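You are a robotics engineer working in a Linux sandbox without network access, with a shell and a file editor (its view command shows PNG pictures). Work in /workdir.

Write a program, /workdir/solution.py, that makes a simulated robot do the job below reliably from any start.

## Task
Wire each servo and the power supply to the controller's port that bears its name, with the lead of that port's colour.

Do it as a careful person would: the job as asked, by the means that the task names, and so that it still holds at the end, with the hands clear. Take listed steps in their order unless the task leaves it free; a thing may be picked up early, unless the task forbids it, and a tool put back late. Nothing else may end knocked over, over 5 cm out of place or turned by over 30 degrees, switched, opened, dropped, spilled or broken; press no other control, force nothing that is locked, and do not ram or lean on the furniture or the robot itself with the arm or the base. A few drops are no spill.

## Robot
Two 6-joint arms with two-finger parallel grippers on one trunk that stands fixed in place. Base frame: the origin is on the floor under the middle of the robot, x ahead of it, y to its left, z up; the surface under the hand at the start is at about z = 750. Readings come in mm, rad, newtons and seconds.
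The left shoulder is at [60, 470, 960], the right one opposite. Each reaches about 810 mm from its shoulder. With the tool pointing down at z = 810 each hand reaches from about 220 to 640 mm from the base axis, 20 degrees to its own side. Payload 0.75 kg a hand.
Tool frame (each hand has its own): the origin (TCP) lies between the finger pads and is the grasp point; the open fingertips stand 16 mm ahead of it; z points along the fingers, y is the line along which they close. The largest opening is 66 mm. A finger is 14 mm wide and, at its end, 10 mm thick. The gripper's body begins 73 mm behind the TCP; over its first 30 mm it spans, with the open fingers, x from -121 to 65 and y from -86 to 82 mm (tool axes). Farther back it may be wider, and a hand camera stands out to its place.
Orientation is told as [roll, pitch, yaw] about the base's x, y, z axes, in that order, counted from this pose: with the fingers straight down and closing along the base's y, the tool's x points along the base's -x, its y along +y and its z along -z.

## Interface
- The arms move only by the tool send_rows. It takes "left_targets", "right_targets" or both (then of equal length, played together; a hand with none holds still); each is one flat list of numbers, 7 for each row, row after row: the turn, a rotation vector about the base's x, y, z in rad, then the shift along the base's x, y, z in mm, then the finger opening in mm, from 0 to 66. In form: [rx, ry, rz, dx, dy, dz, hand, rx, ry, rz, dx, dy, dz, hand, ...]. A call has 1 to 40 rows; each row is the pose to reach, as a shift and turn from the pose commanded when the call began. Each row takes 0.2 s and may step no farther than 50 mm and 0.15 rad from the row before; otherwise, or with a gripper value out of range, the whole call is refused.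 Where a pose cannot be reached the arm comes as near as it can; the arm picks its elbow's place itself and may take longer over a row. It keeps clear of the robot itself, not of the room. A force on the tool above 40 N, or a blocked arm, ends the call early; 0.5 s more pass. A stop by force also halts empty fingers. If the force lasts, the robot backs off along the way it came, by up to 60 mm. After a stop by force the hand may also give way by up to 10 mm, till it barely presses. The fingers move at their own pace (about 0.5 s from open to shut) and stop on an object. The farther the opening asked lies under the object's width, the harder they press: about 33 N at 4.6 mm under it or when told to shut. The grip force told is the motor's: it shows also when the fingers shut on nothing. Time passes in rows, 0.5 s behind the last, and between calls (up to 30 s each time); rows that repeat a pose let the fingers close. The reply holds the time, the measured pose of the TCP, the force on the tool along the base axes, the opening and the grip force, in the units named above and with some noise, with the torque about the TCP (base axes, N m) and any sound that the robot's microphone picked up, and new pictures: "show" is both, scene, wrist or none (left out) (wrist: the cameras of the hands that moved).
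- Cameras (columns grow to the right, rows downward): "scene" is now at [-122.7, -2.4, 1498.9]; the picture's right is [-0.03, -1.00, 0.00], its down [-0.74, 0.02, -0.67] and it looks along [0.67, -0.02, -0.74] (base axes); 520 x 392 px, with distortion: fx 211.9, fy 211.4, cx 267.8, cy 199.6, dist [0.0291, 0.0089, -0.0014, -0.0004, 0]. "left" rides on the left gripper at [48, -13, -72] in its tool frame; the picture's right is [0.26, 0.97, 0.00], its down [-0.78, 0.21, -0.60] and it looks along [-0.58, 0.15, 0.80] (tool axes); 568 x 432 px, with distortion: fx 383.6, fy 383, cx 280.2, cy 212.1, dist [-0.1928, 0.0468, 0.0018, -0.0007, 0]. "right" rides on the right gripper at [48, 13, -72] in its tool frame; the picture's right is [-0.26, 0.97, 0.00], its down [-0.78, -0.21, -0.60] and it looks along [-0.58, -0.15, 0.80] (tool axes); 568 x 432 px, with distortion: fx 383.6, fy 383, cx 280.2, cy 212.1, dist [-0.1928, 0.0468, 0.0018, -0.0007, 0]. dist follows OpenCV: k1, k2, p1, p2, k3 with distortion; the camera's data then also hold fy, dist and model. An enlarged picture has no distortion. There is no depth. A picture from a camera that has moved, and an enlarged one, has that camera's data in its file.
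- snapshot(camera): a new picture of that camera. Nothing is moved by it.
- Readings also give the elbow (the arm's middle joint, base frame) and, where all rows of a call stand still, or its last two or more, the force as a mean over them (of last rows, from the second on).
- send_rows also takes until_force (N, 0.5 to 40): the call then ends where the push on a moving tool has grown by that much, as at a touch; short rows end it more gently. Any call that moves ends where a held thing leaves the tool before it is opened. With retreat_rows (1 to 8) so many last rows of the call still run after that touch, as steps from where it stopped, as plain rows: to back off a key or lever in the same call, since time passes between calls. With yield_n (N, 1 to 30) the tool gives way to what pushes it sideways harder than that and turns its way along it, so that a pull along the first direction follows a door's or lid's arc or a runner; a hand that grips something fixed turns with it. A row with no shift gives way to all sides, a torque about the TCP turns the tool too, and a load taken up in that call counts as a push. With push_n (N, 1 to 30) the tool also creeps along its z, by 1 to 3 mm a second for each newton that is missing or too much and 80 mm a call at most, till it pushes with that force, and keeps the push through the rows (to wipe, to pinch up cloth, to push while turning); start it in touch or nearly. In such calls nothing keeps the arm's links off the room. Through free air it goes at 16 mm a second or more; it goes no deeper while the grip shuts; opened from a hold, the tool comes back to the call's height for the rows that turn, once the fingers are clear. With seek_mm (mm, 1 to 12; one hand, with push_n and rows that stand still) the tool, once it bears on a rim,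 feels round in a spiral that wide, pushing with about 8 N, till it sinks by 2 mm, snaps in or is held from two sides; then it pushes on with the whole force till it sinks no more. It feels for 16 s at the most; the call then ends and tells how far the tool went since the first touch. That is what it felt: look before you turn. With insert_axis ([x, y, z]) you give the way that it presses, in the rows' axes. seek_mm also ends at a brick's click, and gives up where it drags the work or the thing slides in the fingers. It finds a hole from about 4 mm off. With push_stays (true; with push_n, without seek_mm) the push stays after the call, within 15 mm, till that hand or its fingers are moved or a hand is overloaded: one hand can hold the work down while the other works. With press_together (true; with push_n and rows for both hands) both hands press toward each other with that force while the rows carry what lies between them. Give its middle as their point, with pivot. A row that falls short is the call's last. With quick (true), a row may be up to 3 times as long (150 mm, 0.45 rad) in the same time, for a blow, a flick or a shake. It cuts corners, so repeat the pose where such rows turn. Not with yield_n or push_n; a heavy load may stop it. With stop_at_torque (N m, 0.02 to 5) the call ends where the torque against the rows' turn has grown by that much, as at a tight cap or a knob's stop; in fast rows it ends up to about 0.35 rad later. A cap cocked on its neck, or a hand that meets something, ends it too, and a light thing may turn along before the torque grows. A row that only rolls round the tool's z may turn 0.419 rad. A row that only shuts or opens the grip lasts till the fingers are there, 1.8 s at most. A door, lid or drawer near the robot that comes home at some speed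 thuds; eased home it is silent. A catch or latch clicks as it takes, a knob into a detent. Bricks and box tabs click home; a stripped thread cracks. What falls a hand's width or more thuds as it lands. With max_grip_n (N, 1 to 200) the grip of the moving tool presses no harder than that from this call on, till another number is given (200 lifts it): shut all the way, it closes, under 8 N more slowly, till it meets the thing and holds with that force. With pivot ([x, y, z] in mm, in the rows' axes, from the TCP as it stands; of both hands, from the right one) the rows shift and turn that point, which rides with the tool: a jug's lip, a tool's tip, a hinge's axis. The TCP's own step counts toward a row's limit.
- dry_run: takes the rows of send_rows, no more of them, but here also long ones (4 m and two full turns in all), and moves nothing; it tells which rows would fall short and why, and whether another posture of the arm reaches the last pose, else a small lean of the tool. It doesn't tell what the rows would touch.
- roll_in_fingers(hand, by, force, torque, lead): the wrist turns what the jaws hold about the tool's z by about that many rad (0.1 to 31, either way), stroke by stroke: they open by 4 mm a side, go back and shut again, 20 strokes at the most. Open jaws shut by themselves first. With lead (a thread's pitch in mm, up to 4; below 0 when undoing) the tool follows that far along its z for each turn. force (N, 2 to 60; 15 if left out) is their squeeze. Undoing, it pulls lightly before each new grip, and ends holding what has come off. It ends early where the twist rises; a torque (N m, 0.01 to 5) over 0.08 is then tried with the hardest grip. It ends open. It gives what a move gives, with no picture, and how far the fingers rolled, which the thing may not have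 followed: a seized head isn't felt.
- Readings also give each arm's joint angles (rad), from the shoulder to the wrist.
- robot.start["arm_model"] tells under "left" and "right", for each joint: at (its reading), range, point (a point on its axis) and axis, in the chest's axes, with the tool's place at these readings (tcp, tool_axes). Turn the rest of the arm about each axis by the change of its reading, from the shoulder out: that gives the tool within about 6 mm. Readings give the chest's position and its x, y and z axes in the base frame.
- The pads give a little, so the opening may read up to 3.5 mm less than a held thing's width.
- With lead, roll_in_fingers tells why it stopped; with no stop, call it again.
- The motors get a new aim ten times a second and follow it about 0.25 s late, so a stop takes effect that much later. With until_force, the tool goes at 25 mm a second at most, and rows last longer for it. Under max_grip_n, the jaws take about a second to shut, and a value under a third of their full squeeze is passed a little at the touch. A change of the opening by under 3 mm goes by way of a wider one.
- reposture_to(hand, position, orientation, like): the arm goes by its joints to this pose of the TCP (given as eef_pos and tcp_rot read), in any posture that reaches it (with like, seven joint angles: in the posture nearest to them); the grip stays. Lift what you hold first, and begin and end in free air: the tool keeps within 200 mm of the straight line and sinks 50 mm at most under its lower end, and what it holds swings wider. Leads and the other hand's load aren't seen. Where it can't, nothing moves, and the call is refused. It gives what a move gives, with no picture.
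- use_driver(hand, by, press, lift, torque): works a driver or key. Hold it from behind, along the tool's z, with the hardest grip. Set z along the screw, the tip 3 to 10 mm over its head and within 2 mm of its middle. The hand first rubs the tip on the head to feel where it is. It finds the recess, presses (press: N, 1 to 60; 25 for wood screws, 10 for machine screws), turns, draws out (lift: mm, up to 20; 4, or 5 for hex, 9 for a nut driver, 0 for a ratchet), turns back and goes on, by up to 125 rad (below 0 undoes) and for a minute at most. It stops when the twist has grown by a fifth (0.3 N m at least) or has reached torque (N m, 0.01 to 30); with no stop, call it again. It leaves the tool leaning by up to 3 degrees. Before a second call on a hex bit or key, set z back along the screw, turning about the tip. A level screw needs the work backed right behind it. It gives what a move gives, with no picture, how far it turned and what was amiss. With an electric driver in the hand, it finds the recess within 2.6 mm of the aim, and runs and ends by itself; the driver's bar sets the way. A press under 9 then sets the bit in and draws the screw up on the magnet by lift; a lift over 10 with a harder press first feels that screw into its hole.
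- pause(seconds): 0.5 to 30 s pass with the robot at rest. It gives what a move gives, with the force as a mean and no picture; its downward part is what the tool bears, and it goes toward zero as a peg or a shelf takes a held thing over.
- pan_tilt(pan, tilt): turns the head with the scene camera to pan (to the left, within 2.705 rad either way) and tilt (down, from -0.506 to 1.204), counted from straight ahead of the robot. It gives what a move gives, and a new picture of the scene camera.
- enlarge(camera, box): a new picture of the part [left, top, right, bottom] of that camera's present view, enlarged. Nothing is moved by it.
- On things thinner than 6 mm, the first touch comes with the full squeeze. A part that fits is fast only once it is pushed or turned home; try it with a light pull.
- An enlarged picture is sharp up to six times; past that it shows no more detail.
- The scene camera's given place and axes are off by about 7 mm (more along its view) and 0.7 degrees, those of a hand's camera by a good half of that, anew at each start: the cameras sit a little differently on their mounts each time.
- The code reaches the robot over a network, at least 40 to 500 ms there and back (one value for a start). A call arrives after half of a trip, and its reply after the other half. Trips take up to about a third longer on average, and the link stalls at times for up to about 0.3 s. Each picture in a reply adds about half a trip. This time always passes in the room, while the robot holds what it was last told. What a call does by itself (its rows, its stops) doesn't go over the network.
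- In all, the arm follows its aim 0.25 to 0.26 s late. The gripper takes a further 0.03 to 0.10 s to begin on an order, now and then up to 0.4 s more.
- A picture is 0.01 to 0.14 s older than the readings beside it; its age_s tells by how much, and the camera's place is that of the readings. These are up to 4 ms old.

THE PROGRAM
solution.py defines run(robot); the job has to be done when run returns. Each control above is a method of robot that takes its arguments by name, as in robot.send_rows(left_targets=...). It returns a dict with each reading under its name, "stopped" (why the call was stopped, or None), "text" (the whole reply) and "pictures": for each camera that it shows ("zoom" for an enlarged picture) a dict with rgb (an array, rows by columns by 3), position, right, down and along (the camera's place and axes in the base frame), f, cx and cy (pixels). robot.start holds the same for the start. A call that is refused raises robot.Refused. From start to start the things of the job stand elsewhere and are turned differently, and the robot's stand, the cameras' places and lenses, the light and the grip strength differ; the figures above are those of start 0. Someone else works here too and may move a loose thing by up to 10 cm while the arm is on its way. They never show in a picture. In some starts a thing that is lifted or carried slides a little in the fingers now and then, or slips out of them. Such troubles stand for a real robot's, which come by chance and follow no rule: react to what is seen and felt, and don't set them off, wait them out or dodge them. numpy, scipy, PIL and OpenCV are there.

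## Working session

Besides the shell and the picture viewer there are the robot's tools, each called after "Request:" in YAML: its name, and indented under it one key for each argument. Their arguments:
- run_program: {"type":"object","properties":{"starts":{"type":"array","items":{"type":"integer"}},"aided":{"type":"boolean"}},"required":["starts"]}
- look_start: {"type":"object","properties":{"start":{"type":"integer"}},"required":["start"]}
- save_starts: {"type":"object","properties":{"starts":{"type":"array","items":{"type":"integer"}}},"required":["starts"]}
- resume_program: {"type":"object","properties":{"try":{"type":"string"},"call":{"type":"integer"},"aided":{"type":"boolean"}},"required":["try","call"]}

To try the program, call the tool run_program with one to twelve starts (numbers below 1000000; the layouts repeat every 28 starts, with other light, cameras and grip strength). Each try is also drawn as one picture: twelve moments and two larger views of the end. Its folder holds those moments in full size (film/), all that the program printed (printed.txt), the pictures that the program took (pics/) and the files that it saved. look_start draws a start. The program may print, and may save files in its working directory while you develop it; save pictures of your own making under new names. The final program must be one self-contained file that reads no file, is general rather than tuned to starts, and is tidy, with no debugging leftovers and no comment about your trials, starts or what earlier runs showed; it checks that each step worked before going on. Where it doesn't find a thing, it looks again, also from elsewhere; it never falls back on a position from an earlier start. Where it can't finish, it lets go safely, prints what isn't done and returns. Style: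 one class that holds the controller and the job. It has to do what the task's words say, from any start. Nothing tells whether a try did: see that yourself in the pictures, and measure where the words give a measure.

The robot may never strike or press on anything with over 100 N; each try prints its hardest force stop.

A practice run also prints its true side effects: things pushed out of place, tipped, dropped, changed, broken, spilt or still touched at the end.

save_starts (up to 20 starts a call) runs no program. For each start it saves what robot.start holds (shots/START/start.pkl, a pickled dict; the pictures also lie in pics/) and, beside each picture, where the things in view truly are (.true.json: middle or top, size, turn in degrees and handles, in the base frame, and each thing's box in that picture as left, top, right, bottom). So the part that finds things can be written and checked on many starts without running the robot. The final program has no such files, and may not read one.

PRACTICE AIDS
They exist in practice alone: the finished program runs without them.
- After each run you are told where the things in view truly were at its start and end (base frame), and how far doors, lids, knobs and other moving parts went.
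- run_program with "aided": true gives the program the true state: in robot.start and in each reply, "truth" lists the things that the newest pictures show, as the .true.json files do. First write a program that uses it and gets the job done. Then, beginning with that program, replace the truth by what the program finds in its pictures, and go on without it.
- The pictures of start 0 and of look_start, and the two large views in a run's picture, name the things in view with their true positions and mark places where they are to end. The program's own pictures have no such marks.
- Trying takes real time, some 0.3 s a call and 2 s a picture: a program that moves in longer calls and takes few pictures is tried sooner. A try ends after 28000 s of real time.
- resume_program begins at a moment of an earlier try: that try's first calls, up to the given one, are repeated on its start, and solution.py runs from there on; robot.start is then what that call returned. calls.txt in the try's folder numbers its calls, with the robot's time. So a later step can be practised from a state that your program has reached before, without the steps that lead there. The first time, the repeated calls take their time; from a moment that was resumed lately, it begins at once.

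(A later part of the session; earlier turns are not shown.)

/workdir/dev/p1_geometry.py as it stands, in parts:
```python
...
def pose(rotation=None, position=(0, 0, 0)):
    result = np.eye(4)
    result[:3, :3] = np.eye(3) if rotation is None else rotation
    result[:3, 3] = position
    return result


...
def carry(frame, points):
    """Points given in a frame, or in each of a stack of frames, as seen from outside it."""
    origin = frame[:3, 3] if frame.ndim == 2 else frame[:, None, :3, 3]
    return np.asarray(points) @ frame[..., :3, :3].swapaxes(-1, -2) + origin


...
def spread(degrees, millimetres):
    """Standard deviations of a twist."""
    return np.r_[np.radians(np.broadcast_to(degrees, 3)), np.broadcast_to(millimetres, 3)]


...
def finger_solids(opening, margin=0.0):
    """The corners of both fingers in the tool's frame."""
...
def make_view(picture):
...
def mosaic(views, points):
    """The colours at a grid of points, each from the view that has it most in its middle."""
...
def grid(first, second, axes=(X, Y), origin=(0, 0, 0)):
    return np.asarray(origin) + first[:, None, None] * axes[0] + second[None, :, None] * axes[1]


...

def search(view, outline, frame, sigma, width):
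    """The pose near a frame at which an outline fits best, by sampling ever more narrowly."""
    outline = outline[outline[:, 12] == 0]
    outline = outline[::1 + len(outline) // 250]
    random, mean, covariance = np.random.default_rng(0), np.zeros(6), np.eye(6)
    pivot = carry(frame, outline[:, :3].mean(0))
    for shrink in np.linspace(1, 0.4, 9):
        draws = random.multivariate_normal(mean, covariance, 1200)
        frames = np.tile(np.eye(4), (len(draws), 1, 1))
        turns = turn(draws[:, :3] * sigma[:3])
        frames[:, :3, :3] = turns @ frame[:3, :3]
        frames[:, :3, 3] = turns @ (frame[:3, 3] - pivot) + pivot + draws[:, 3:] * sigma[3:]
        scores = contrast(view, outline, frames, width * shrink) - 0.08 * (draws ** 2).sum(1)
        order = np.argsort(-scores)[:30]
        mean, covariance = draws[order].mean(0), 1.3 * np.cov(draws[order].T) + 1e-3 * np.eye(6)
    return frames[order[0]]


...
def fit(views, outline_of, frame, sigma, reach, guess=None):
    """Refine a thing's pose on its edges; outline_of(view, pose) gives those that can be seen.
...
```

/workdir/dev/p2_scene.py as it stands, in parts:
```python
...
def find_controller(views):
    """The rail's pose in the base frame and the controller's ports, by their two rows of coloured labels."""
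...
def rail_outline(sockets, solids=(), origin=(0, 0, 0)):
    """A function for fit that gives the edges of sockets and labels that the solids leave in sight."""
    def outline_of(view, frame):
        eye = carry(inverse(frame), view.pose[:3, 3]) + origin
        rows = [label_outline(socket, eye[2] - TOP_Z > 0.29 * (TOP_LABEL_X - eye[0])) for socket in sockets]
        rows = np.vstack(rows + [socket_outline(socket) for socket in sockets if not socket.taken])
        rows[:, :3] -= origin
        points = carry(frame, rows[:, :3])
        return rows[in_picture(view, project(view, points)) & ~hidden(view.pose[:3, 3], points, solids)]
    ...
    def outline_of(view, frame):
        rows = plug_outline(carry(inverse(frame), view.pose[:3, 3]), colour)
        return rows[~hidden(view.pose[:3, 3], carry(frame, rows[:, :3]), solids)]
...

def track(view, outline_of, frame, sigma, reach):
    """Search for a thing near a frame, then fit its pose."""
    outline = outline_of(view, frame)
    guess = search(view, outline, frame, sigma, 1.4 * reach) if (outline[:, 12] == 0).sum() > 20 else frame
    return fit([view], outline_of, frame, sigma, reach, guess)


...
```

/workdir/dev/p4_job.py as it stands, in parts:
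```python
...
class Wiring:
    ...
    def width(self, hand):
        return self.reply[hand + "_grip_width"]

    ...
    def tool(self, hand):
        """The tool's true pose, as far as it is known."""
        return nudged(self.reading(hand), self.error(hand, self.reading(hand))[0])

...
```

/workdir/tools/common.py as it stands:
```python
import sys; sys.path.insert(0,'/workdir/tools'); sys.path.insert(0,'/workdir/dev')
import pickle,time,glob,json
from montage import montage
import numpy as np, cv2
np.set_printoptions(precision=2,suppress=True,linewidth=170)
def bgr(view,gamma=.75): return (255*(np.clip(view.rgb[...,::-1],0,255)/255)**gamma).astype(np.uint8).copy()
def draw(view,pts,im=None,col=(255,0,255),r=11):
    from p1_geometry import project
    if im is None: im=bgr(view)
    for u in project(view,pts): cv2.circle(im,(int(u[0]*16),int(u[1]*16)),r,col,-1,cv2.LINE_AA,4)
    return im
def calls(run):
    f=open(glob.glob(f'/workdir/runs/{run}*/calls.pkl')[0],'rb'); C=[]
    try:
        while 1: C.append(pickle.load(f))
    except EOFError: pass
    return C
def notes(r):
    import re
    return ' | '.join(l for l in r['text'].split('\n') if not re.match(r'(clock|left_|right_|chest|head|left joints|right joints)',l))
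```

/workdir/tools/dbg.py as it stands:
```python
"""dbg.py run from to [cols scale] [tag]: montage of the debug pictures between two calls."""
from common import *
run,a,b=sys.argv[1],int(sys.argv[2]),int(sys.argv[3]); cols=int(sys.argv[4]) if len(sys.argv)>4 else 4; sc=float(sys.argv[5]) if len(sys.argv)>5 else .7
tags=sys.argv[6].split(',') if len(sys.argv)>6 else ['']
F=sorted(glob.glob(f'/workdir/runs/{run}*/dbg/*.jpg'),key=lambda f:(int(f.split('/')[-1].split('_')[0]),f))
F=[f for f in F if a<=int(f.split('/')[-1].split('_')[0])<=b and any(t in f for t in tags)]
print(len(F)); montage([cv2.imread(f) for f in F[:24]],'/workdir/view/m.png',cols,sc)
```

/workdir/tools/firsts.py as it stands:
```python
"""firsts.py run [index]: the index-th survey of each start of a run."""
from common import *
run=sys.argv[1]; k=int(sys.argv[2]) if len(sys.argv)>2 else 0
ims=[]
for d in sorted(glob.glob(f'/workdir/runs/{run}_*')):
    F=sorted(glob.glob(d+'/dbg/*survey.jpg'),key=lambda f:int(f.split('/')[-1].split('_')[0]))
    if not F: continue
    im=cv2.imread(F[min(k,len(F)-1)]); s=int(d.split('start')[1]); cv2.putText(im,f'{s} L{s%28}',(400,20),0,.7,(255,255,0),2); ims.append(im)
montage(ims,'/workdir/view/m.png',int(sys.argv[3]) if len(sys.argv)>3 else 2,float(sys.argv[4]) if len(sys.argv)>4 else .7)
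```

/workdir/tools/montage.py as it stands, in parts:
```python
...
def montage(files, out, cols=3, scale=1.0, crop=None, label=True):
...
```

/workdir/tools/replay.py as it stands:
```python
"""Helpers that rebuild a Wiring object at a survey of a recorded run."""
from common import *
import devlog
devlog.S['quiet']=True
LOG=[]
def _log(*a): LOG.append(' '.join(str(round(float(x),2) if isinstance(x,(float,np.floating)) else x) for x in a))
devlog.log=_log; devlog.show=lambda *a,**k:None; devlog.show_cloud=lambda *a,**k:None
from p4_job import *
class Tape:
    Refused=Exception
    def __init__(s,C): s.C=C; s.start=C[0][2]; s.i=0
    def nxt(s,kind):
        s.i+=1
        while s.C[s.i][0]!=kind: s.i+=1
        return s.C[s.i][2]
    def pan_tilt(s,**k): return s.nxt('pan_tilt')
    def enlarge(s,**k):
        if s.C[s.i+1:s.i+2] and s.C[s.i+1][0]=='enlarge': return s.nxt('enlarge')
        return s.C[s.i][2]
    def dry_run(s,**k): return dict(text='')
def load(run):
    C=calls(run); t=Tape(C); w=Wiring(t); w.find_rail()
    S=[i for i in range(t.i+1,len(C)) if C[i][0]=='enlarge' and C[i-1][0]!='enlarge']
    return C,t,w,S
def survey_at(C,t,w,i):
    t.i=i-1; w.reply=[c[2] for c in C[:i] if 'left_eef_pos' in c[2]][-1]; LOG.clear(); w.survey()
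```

View /workdir/view/m.png

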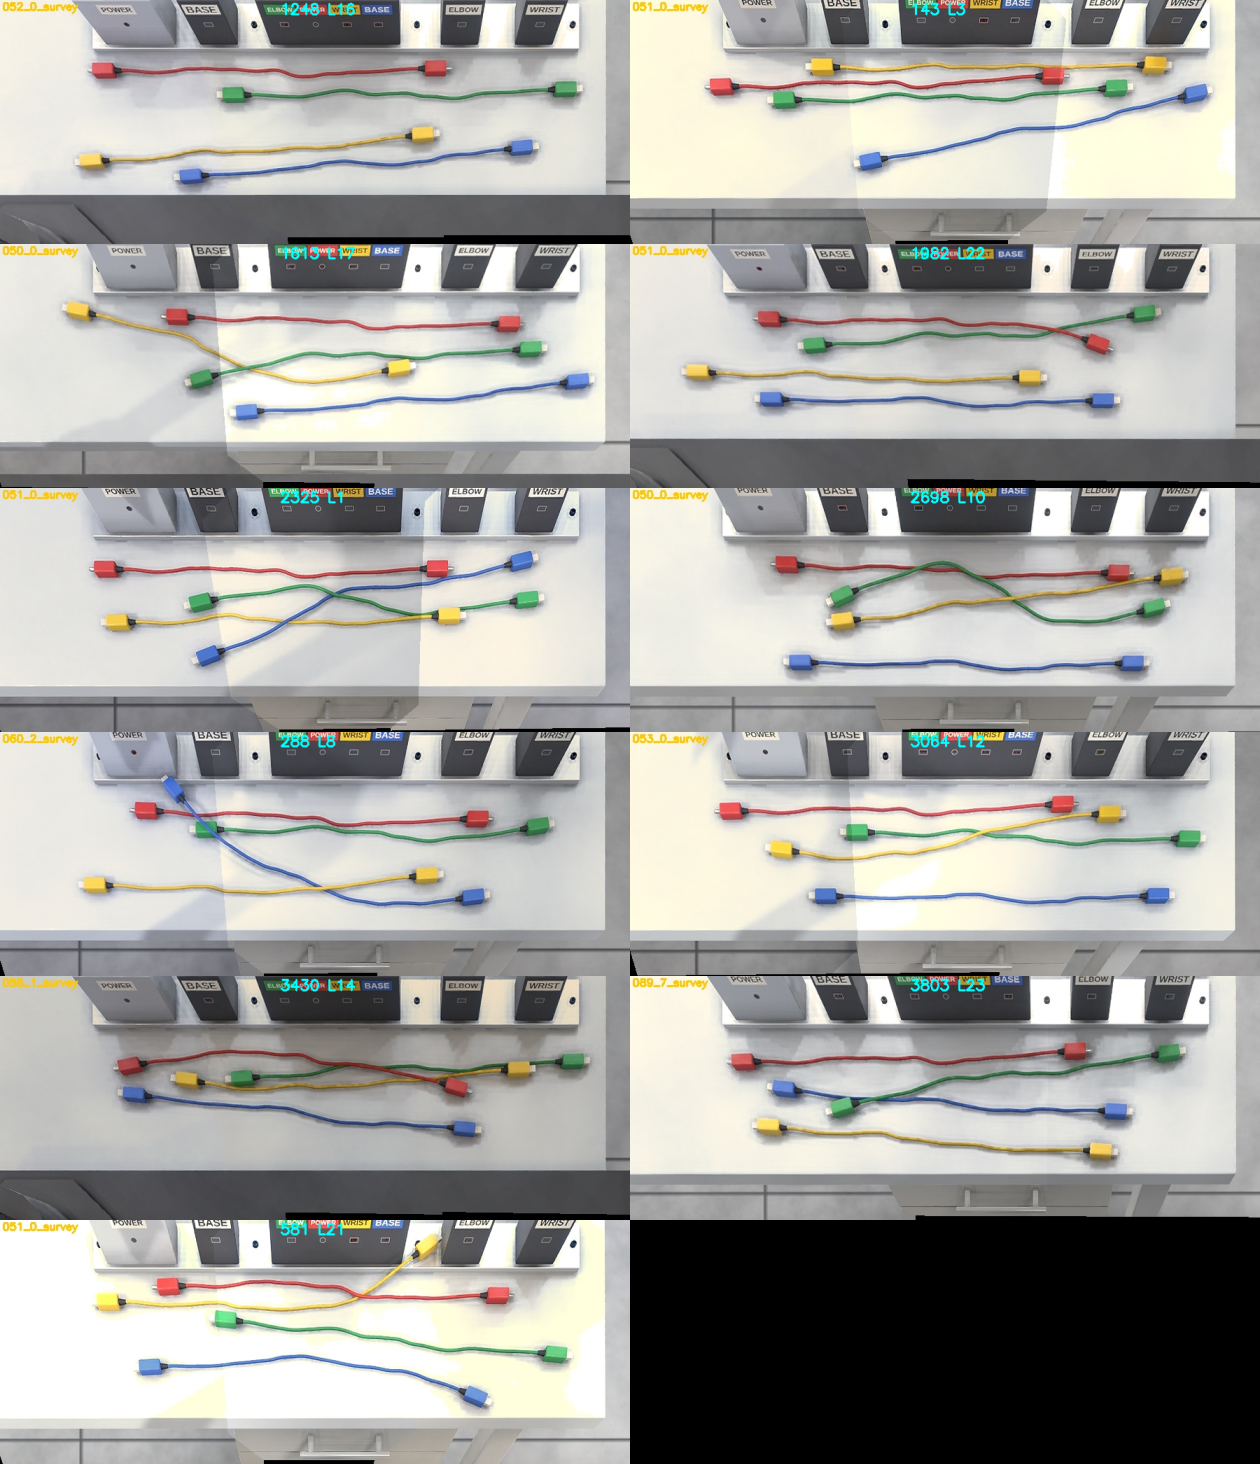

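```bash
cd /workdir/tools && python3 firsts.py 017 99 2 0.7; cat t19.py
```

```text
from common import *
import devlog; devlog.log=lambda *a:None
from p4_job import *
from collections import defaultdict
lay=defaultdict(list)
for n in range(28):
    st=pickle.load(open(f'/workdir/shots/{n}/start.pkl','rb'))
    r,_=find_controller([make_view(st['pictures']['scene'])]); fx=min((423.6,473.6,523.6),key=lambda x:abs(x-r[0,3])); fy=min((-90,-40,10,60,110),key=lambda y:abs(y-r[1,3]))
    lay[fx,fy].append(n)
SH={h:np.add(st['arm_model'][h]['point'][1],st['chest position']) for h in HANDS}
for (fx,fy),ns in sorted(lay.items()):
    sh={h:SH[h]-(fx,fy,750) for h in HANDS}
    def pit(h,y): return min([p for p in PLUG_PITCHES if strain(sh[h],pose(None,(SEATED_X,y,SOCKET_Z))@gripping(p))<1],default=0)
    def far(h,x,hd,p,sk=0):
        ys=[y for y in range(-600,1100,10) if all(strain(sh[h],drawn_back(pose(turn(np.radians(hd)*Z),(x,y,6.5))@gripping(p,0,sk),d))<1 for d in (0,58))]
        return (min(ys),max(ys)) if ys else (0,0)
    print(int(fx),fy,ns,'L pitch for 63,21,-21,-63:',[pit('left',y) for y in (63,21,-21,-63)],'R',[pit('right',y) for y in (63,21,-21,-63)],
      '| R max y hd-90/-45/0:',[far('right',-110,hd,18)[1] for hd in (-90,-45,0)],'L hd90',far('left',-110,90,12),'L hd-90',far('left',-110,-90,18))
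```

View /workdir/view/m.png

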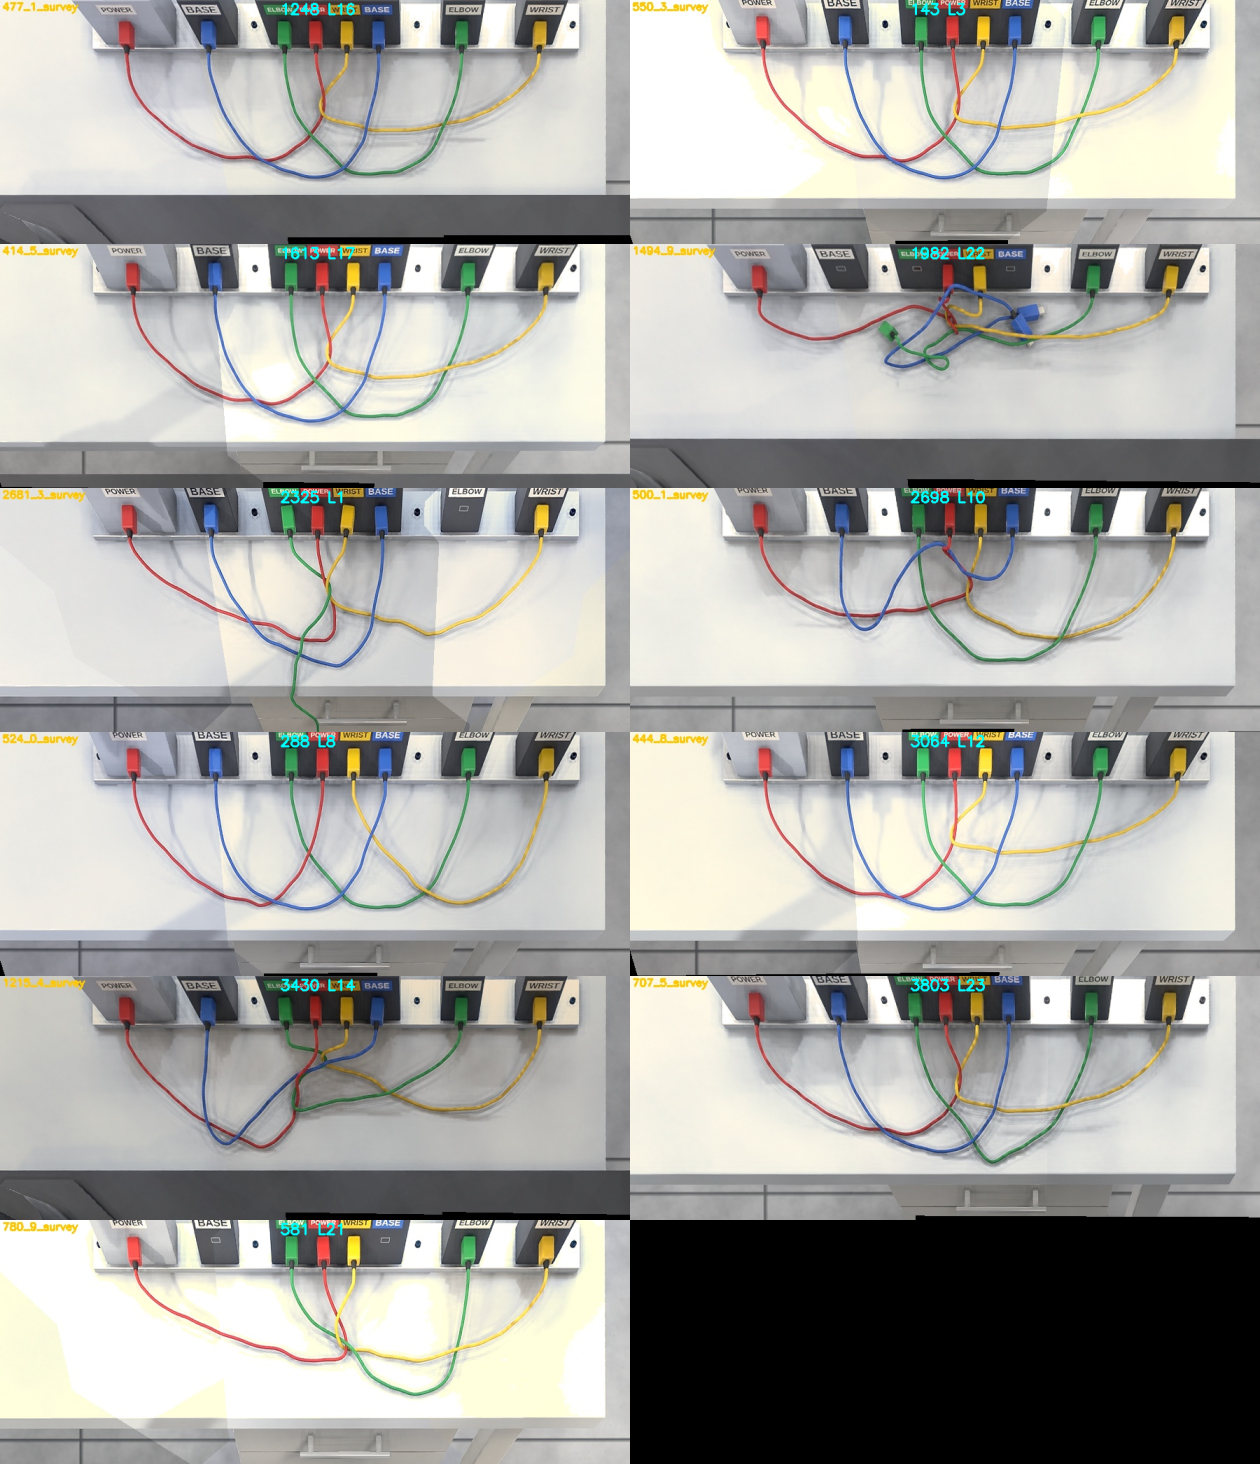

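```bash
cd /workdir/tools && python3 t19.py; cat > t21.py <<'E'
from common import *
import devlog; devlog.log=lambda *a:None
from p4_job import *
ims=[]
for n in range(28):
    st=pickle.load(open(f'/workdir/shots/{n}/start.pkl','rb')); v=make_view(st['pictures']['scene'])
    r,_=find_controller([v])
    im=mosaic([v],carry(r,grid(np.arange(250,-260,-3.),np.arange(1100,-450,-3.),origin=3*Z)))
    im=bgr(Record(rgb=im)); 
    for y in (400,600,800,1000): cv2.line(im,(int((1100-y)/3),0),(int((1100-y)/3),170),(255,0,255),1)
    cv2.line(im,(0,int(250/3)),(200,int(250/3)),(255,0,255),1)
    cv2.putText(im,str(n),(5,15),0,.5,(0,255,255),2); ims.append(im)
montage(ims,'/workdir/view/m.png',3,1.0)
E
python3 t21.py
```

```text
423 -40 [4] L pitch for 63,21,-21,-63: [13, 13, 33, 0] R [13, 13, 13, 13] | R max y hd-90/-45/0: [10, 60, 120] L hd90 (40, 1080) L hd-90 (-80, 950)
423 10 [0] L pitch for 63,21,-21,-63: [13, 13, 13, 28] R [0, 13, 13, 13] | R max y hd-90/-45/0: [-40, 10, 70] L hd90 (-10, 1030) L hd-90 (-130, 900)
423 60 [2, 18, 22, 25] L pitch for 63,21,-21,-63: [13, 13, 13, 13] R [0, 0, 18, 13] | R max y hd-90/-45/0: [-90, -40, 20] L hd90 (-60, 980) L hd-90 (-180, 850)
423 110 [14, 16] L pitch for 63,21,-21,-63: [13, 13, 13, 13] R [0, 0, 0, 23] | R max y hd-90/-45/0: [-140, -90, -30] L hd90 (-110, 930) L hd-90 (-230, 800)
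473 -40 [5, 17] L pitch for 63,21,-21,-63: [13, 23, 0, 0] R [23, 13, 13, 13] | R max y hd-90/-45/0: [-20, 40, 100] L hd90 (70, 1050) L hd-90 (-50, 920)
473 10 [13, 19, 27] L pitch for 63,21,-21,-63: [13, 13, 18, 0] R [0, 28, 13, 13] | R max y hd-90/-45/0: [-70, -10, 50] L hd90 (20, 1000) L hd-90 (-100, 870)
473 60 [6] L pitch for 63,21,-21,-63: [13, 13, 13, 18] R [0, 0, 33, 13] | R max y hd-90/-45/0: [-120, -60, 0] L hd90 (-30, 950) L hd-90 (-150, 820)
473 110 [11, 20] L pitch for 63,21,-21,-63: [13, 13, 13, 13] R [0, 0, 0, 0] | R max y hd-90/-45/0: [-170, -110, -50] L hd90 (-80, 900) L hd-90 (-200, 770)
523 -90 [12] L pitch for 63,21,-21,-63: [0, 0, 0, 0] R [23, 13, 13, 13] | R max y hd-90/-45/0: [0, 60, 130] L hd90 (160, 1070) L hd-90 (30, 940)
523 -40 [3, 8, 21] L pitch for 63,21,-21,-63: [23, 0, 0, 0] R [0, 23, 13, 13] | R max y hd-90/-45/0: [-50, 10, 80] L hd90 (110, 1020) L hd-90 (-20, 890)
523 10 [10, 15, 24] L pitch for 63,21,-21,-63: [13, 18, 33, 0] R [0, 0, 28, 13] | R max y hd-90/-45/0: [-100, -40, 30] L hd90 (60, 970) L hd-90 (-70, 840)
523 60 [1] L pitch for 63,21,-21,-63: [13, 13, 18, 33] R [0, 0, 0, 28] | R max y hd-90/-45/0: [-150, -90, -20] L hd90 (10, 920) L hd-90 (-120, 790)
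523 110 [7, 9, 23, 26] L pitch for 63,21,-21,-63: [13, 13, 13, 13] R [0, 0, 0, 0] | R max y hd-90/-45/0: [-200, -140, -70] L hd90 (-40, 870) L hd-90 (-170, 740)
```

View /workdir/view/m.png

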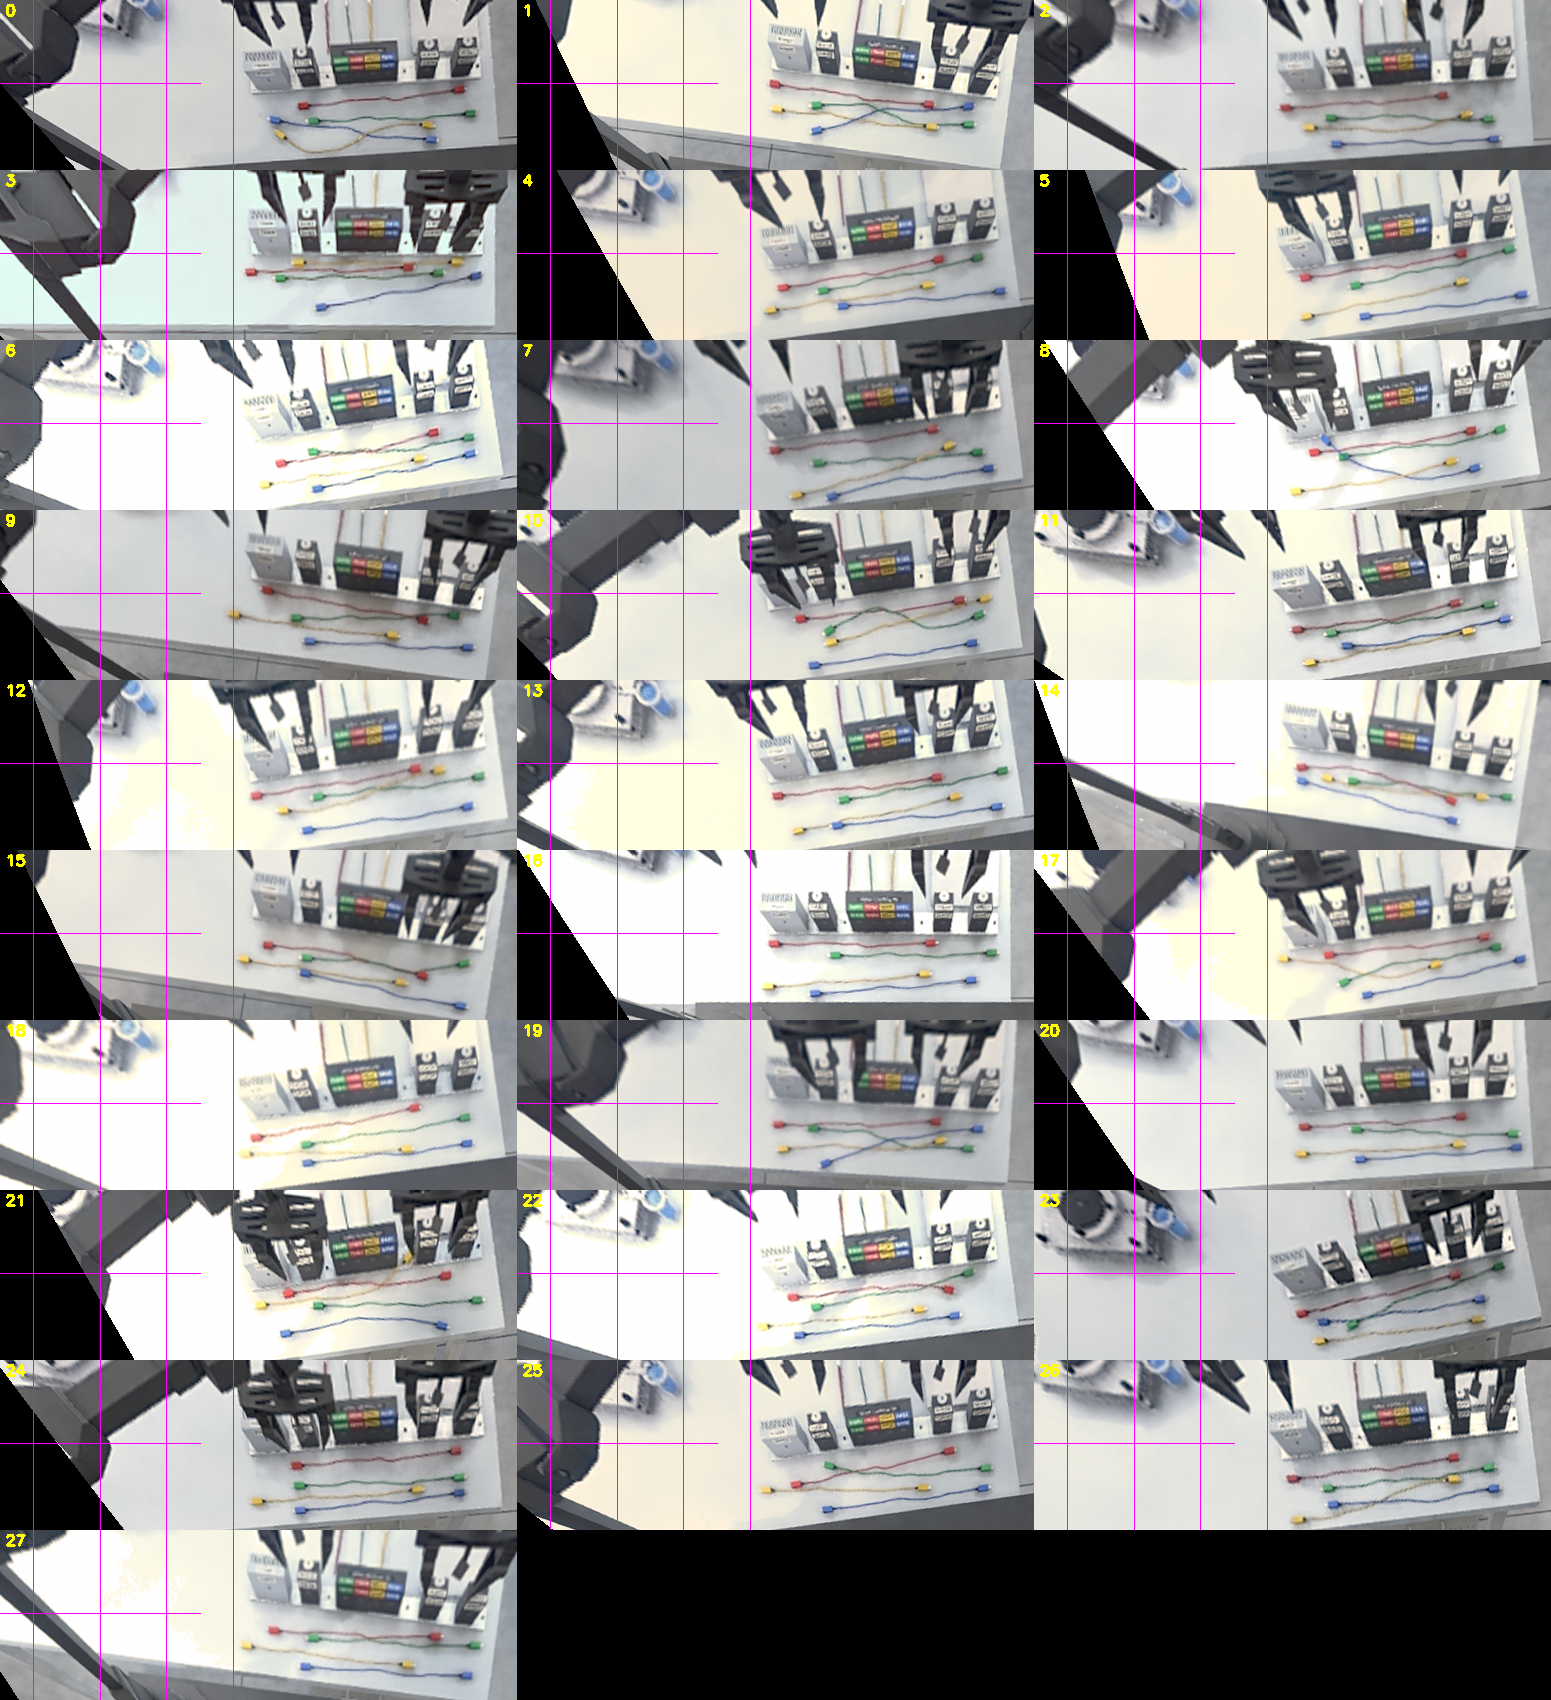

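```bash
cd /workdir/tools && grep -h "learn\|fingers" ../runs/017_start877/out.txt | cut -c1-170; grep -h "learn\|fingers" ../runs/017_start3803/out.txt | head -16| cut -c1-170; echo; for d in ../runs/017*; do grep -h "learn" $d/out.txt | awk '$3=="right"' | head -1 | cut -c1-100; done;  for d in ../runs/017*; do grep -h "learn" $d/out.txt | awk '$3=="left"' | head -1 | cut -c1-100; done; python3 dbg.py 017_start877 0 80 3 0.7 learn
```

```text
[14] fingers left [ 45.6 -11.6 -73.3] 133 0.81
[17]   learn left 482 1.0 [ 3.2 -0.4 -2.9 19.4 -1.3 -1.6] sd [ 3.7  3.5  3.  20.1 23.4 32.5] True
[20]   learn left 751 0.97 [-0.3  1.  -0.6  2.5  0.6 -1.1] sd [1.1 1.2 1.1 5.3 5.2 3.8] True
[23]   learn left 158 1.0 [-0.1  0.1 -0.1  0.1 -1.5 -0.7] sd [0.5 0.6 0.5 3.7 2.  2.5] True
[26]   learn left 194 1.0 [ 0.3 -0.1  0.2  1.6 -2.9  0.4] sd [0.8 0.9 0.6 3.7 3.4 1.9] True
[34] fingers right [ 46.5  18.9 -77.6] 125 0.76
[37]   learn right 139 0.45 [ 2.1  0.8  2.2 11.  -4.2  6.9] sd [ 4.2  3.3  2.9 21.2 23.2 39.3] False
[45] fingers right [ 46.6  18.8 -77.4] 153 0.93
[49]   learn right 158 0.41 [ 2.3  0.7  2.2 10.5 -4.5  6.9] sd [ 4.2  3.3  2.9 21.2 23.2 39.5] False
[56] fingers right [ 46.8  18.8 -77.9] 143 0.87
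[59]   learn right 158 0.4 [ 2.3  0.8  2.1 11.1 -4.8  6.4] sd [ 4.2  3.3  2.9 21.2 23.2 39.5] False
[66] fingers right [ 46.9  18.8 -77.8] 164 1.0
[69]   learn right 232 0.58 [ 2.2 -3.5  1.4  3.  -3.3  5.2] sd [ 4.2  3.3  2.9 21.2 23.2 39.5] False
[14] fingers left [ 43.6 -10.7 -70.6] 119 0.73
[17]   learn left 449 1.0 [-0.8 -2.7 -2.2 -4.3 -8.3  3.1] sd [ 3.7  3.4  3.  20.  23.3 30.8] True
[20]   learn left 717 0.93 [ 1.3 -0.2  0.9  0.1  5.2 -1.9] sd [1.2 1.2 1.1 5.4 5.5 3.4] True
[23]   learn left 105 0.67 [ 0.1  0.  -0.1 -1.4  0.8  0.9] sd [0.5 0.6 0.5 3.8 2.2 2.4] True
[26]   learn left 186 0.99 [ 0.4 -0.2 -0.   1.4 -0.1 -0. ] sd [0.8 0.9 0.6 3.8 3.4 1.9] True
[34] fingers right [ 44.4  13.  -76. ] 129 0.79
[37]   learn right 50 0.27 [ -4.7  -2.3   2.1  79.1 -43.7  -5.5] sd [ 4.3  3.2  2.9 21.5 22.9 40.3] False
[44] fingers right [ 46.1  10.6 -83.7] 38 0.23
[51] fingers right [ 44.5  13.2 -76.2] 146 0.89
[54]   learn right 76 0.24 [ -3.9  -3.4   4.4  53.  -40.1  19.9] sd [ 4.3  3.2  2.9 21.5 22.9 40.5] False
[61] fingers right [ 44.6  13.5 -76.3] 118 0.72
[64]   learn right 65 0.2 [ -0.6  -2.1   0.2  50.3 -42.1  28.5] sd [ 4.3  3.2  2.9 21.5 23.  40.4] False
[71] fingers right [ 44.5  13.3 -76. ] 164 1.0
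[74]   learn right 293 1.0 [-1.5 -3.3  4.4 -2.9 15.4  1. ] sd [ 4.3  3.3  2.9 21.5 23.  40.4] True
[78]   learn right 740 0.91 [-0.7 -0.6 -0.1  1.8 -3.7 -1.3] sd [1.  1.2 0.9 5.  4.7 3.1] True
[81]   learn right 209 1.0 [-0.1  0.1  0.1 -1.1 -0.2 -0.5] sd [0.5 0.7 0.5 2.9 1.7 2.7] True

[38]   learn right 291 1.0 [  2.    1.8   0.8 -16.9  10.    1.2] sd [ 4.6  2.6  2.9 22.  21.9 37.4] 
[38]   learn right 459 1.0 [ 0.4 -1.2  2.2  5.1  6.9  1.1] sd [ 4.   3.3  3.  20.6 23.5 35.6] True
[37]   learn right 400 1.0 [ 2.1  0.9 -1.4 -0.2 11.9 -0.2] sd [ 4.1  3.   3.  20.3 23.2 32.6] True
[38]   learn right 361 1.0 [ -0.    0.4   1.5 -11.6   4.    0.6] sd [ 4.5  2.6  3.  21.6 22.2 36.2] 
[37]   learn right 320 1.0 [ 1.5 -1.8 -0.1 -2.7  6.4  2.8] sd [ 4.3  3.2  2.9 21.3 23.1 39.1] True
[37]   learn right 429 1.0 [-1.6 -0.8  3.3  3.   5.4  0.9] sd [ 4.2  3.3  2.9 21.2 23.2 38.9] True
[47]   learn right 243 0.79 [ -1.2   2.1  -3.2   6.6 -19.6  -3.8] sd [ 4.   3.3  3.  20.4 23.4 34.4]
[40]   learn right 313 1.0 [  1.3   3.2  -7.1  -2.7 -12.4  -4.4] sd [ 3.8  3.2  3.  20.  23.3 31.6] 
[44]   learn right 224 1.0 [ 0.3  3.9 -2.3 -2.4 -4.8 -6.3] sd [ 4.6  2.7  2.9 21.9 22.  37.5] True
[37]   learn right 50 0.27 [ -4.7  -2.3   2.1  79.1 -43.7  -5.5] sd [ 4.3  3.2  2.9 21.5 22.9 40.3] 
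[38]   learn right 476 1.0 [ 0.2  0.3  1.2 -5.7  8.6  1.6] sd [ 4.   3.2  3.  20.5 23.4 35. ] True
[37]   learn right 139 0.45 [ 2.1  0.8  2.2 11.  -4.2  6.9] sd [ 4.2  3.3  2.9 21.2 23.2 39.3] False
[17]   learn left 320 1.0 [  0.8  -0.2  -2.3 -16.    5.1  -1.5] sd [ 3.9  2.6  3.1 18.5 22.9 24.2] T
[17]   learn left 444 1.0 [ 1.5 -1.2 -0.4  9.9 -3.9  3.1] sd [ 4.3  3.3  2.9 21.3 23.2 39.9] True
[17]   learn left 320 1.0 [-1.   2.1  3.6  1.4 14.  -0.1] sd [ 4.4  2.9  3.  21.4 22.7 37. ] True
[17]   learn left 344 1.0 [ -0.5  -0.5  -0.8 -14.7  -4.4  -1. ] sd [ 4.1  2.5  3.1 19.2 23.  27.4] T
[17]   learn left 487 1.0 [  2.9  -3.   -5.    2.9 -12.4   2.4] sd [ 3.9  3.3  3.  20.4 23.5 34.3] T
[17]   learn left 317 1.0 [-0.   1.5 -1.2  3.5  1.7 -2.4] sd [ 4.1  3.3  3.  20.9 23.4 37.3] True
[17]   learn left 247 0.55 [  5.9  -1.3   0.9   0.7 -27.6  -0.1] sd [ 4.3  3.3  2.9 21.4 23.  40.3] 
[17]   learn left 249 1.0 [-2.1  1.  -0.5 -7.8 -1.4 -0. ] sd [ 4.3  3.2  2.9 21.4 23.  39.7] True
[24]   learn left 297 1.0 [ -2.4   1.7   2.8 -11.3   1.3  -3.2] sd [ 3.9  2.6  3.1 18.6 23.  24.8] T
[17]   learn left 449 1.0 [-0.8 -2.7 -2.2 -4.3 -8.3  3.1] sd [ 3.7  3.4  3.  20.  23.3 30.8] True
[17]   learn left 396 1.0 [ 1.6 -1.  -3.9 -6.4  0.6 -1.1] sd [ 4.4  3.2  2.9 21.6 22.9 40.1] True
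[17]   learn left 482 1.0 [ 3.2 -0.4 -2.9 19.4 -1.3 -1.6] sd [ 3.7  3.5  3.  20.1 23.4 32.5] True
8
```

View /workdir/view/m.png

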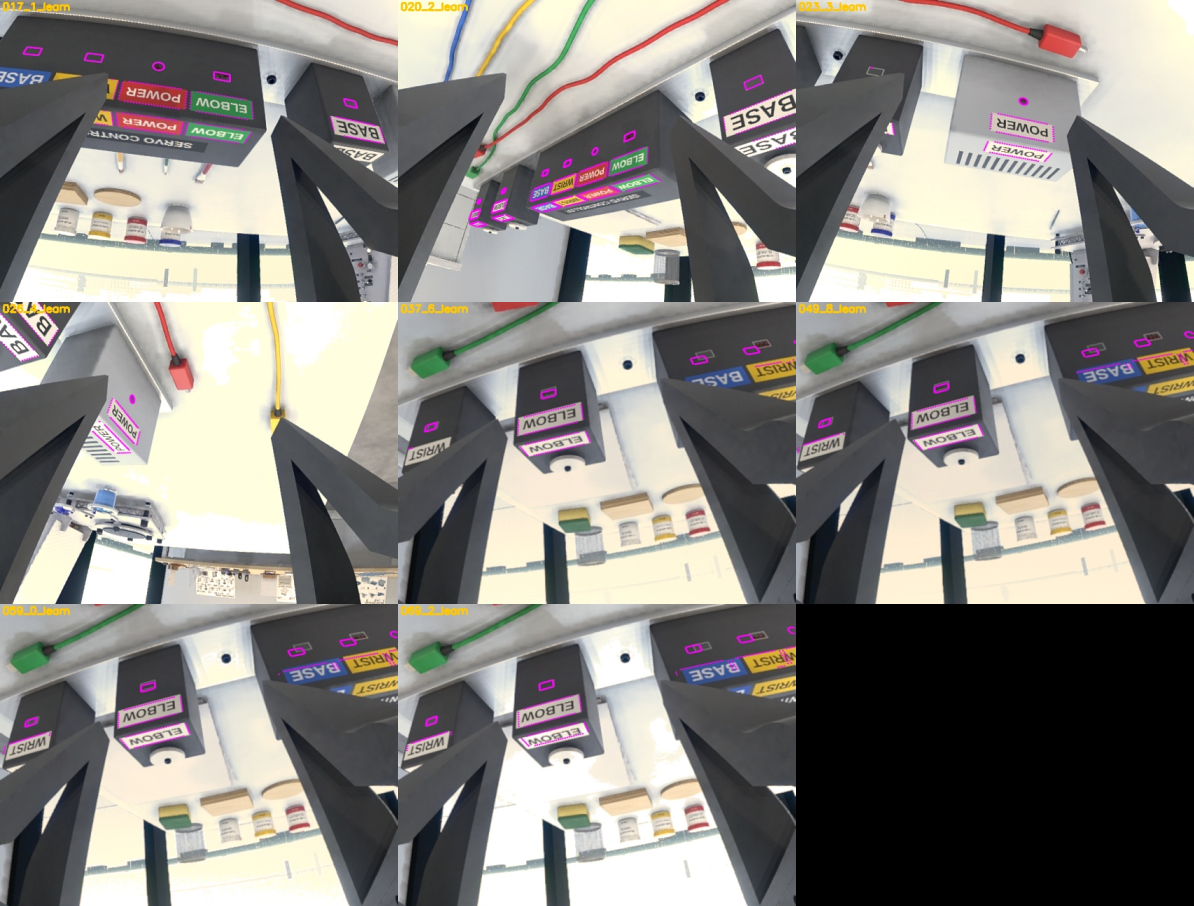

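```bash
cd /workdir && cp -r dev dev_v2 && python3 - <<'E'
import re
p='dev/p1_geometry.py'; s=open(p).read()
s=s.replace('''def search(view, outline, frame, sigma, width):''','''def search(view, outline, frame, sigma, width, seed=0):''').replace('np.random.default_rng(0), np.zeros(6)','np.random.default_rng(seed), np.zeros(6)')
open(p,'w').write(s)
p='dev/p2_scene.py'; s=open(p).read()
s=s.replace('''def track(view, outline_of, frame, sigma, reach):
    """Search for a thing near a frame, then fit its pose."""
    outline = outline_of(view, frame)
    guess = search(view, outline, frame, sigma, 1.4 * reach) if (outline[:, 12] == 0).sum() > 20 else frame
    return fit([view], outline_of, frame, sigma, reach, guess)
''','''def track(view, outline_of, frame, sigma, reach, tries=1):
    """Search for a thing near a frame and fit its pose, afresh till it fits well or the tries are used up."""
    outline, fits = outline_of(view, frame), []
    while len(fits) < tries and not any(found.share > 0.85 for found in fits):
        guess = search(view, outline, frame, sigma, 1.4 * reach, len(fits)) if (outline[:, 12] == 0).sum() > 20 else frame
        fits.append(fit([view], outline_of, frame, sigma, reach, guess))
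    return max(fits, key=lambda found: found.share * found.count)
''')
open(p,'w').write(s)
E
cd tools && cat > t22.py <<'E'
from replay import *
import re,sys
cases=[]
for d in sorted(glob.glob('/workdir/runs/017*')):
    run=d.split('/')[-1]; C,t,w,S=load(run); done=set()
    for l in open(d+'/out.txt'):
        m=re.match(r'\[(\d+)\] fingers (\w+) \[(.*?)\]',l)
        if m: w.arms[m[2]].mount[:3,3]=[float(x) for x in m[3].split()]
        m=re.match(r'\[(\d+)\] +learn (\w+) ',l)
        if m and m[2] not in done:
            i,h=int(m[1]),m[2]; w.reply=C[i-1][2]; view=make_view(C[i][2]['pictures'][h])
            view.tool,view.opening=w.tool(h),w.width(h); view.pose=view.tool@w.arms[h].mount
            view.fingers=[carry(view.tool,s) for s in finger_solids(view.opening+1,.8)]
            cases.append((run,h,i,view,w.sockets))
            if l.strip().endswith('True'): done.add(h)
pickle.dump(cases,open('/tmp/firsts.pkl','wb')); print(len(cases))
E
python3 t22.py; cat > t23.py <<'E'
from replay import *
cases=pickle.load(open('/tmp/firsts.pkl','rb'))
for sig,wd in ((spread(3,(12,12,6)),3.5),(spread(3,(12,12,6)),5.5)):
    out=[]; t0=time.time()
    for run,h,i,view,sockets in cases:
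        tcp=view.tool[:3,3]; of=rail_outline(sockets,view.fingers,tcp); fr=pose(None,tcp); o=of(view,fr)
        r=[fit([view],of,fr,sig,2.5,search(view,o,fr,sig,wd,k)).share for k in range(5)]
        out.append(''.join('#' if x>.85 else '+' if x>.6 else '.' for x in r))
    print(wd,' '.join(out),time.time()-t0)
E
python3 t23.py
```

```text
31
3.5 ##### ##### ##### ##### ##### ##### ##### ##### ##### ##### ##### ##### ##### ##### ##### ##### ##### ##### ##### ##### ###+# ##### ##### ##### ##### ##### ##### ##### ##### ##### ##### 226.32064127922058
5.5 ##### ##### ##### ##### ##### ##### ##### ##### ##### ##### ##### ##### #.+#+ ##### ##### ##### ##+#+ ##### ##### ##### #+#++ ##### ##### ++##+ ##### ##### ##### ##### ##### ##### ##### 179.82959127426147
```

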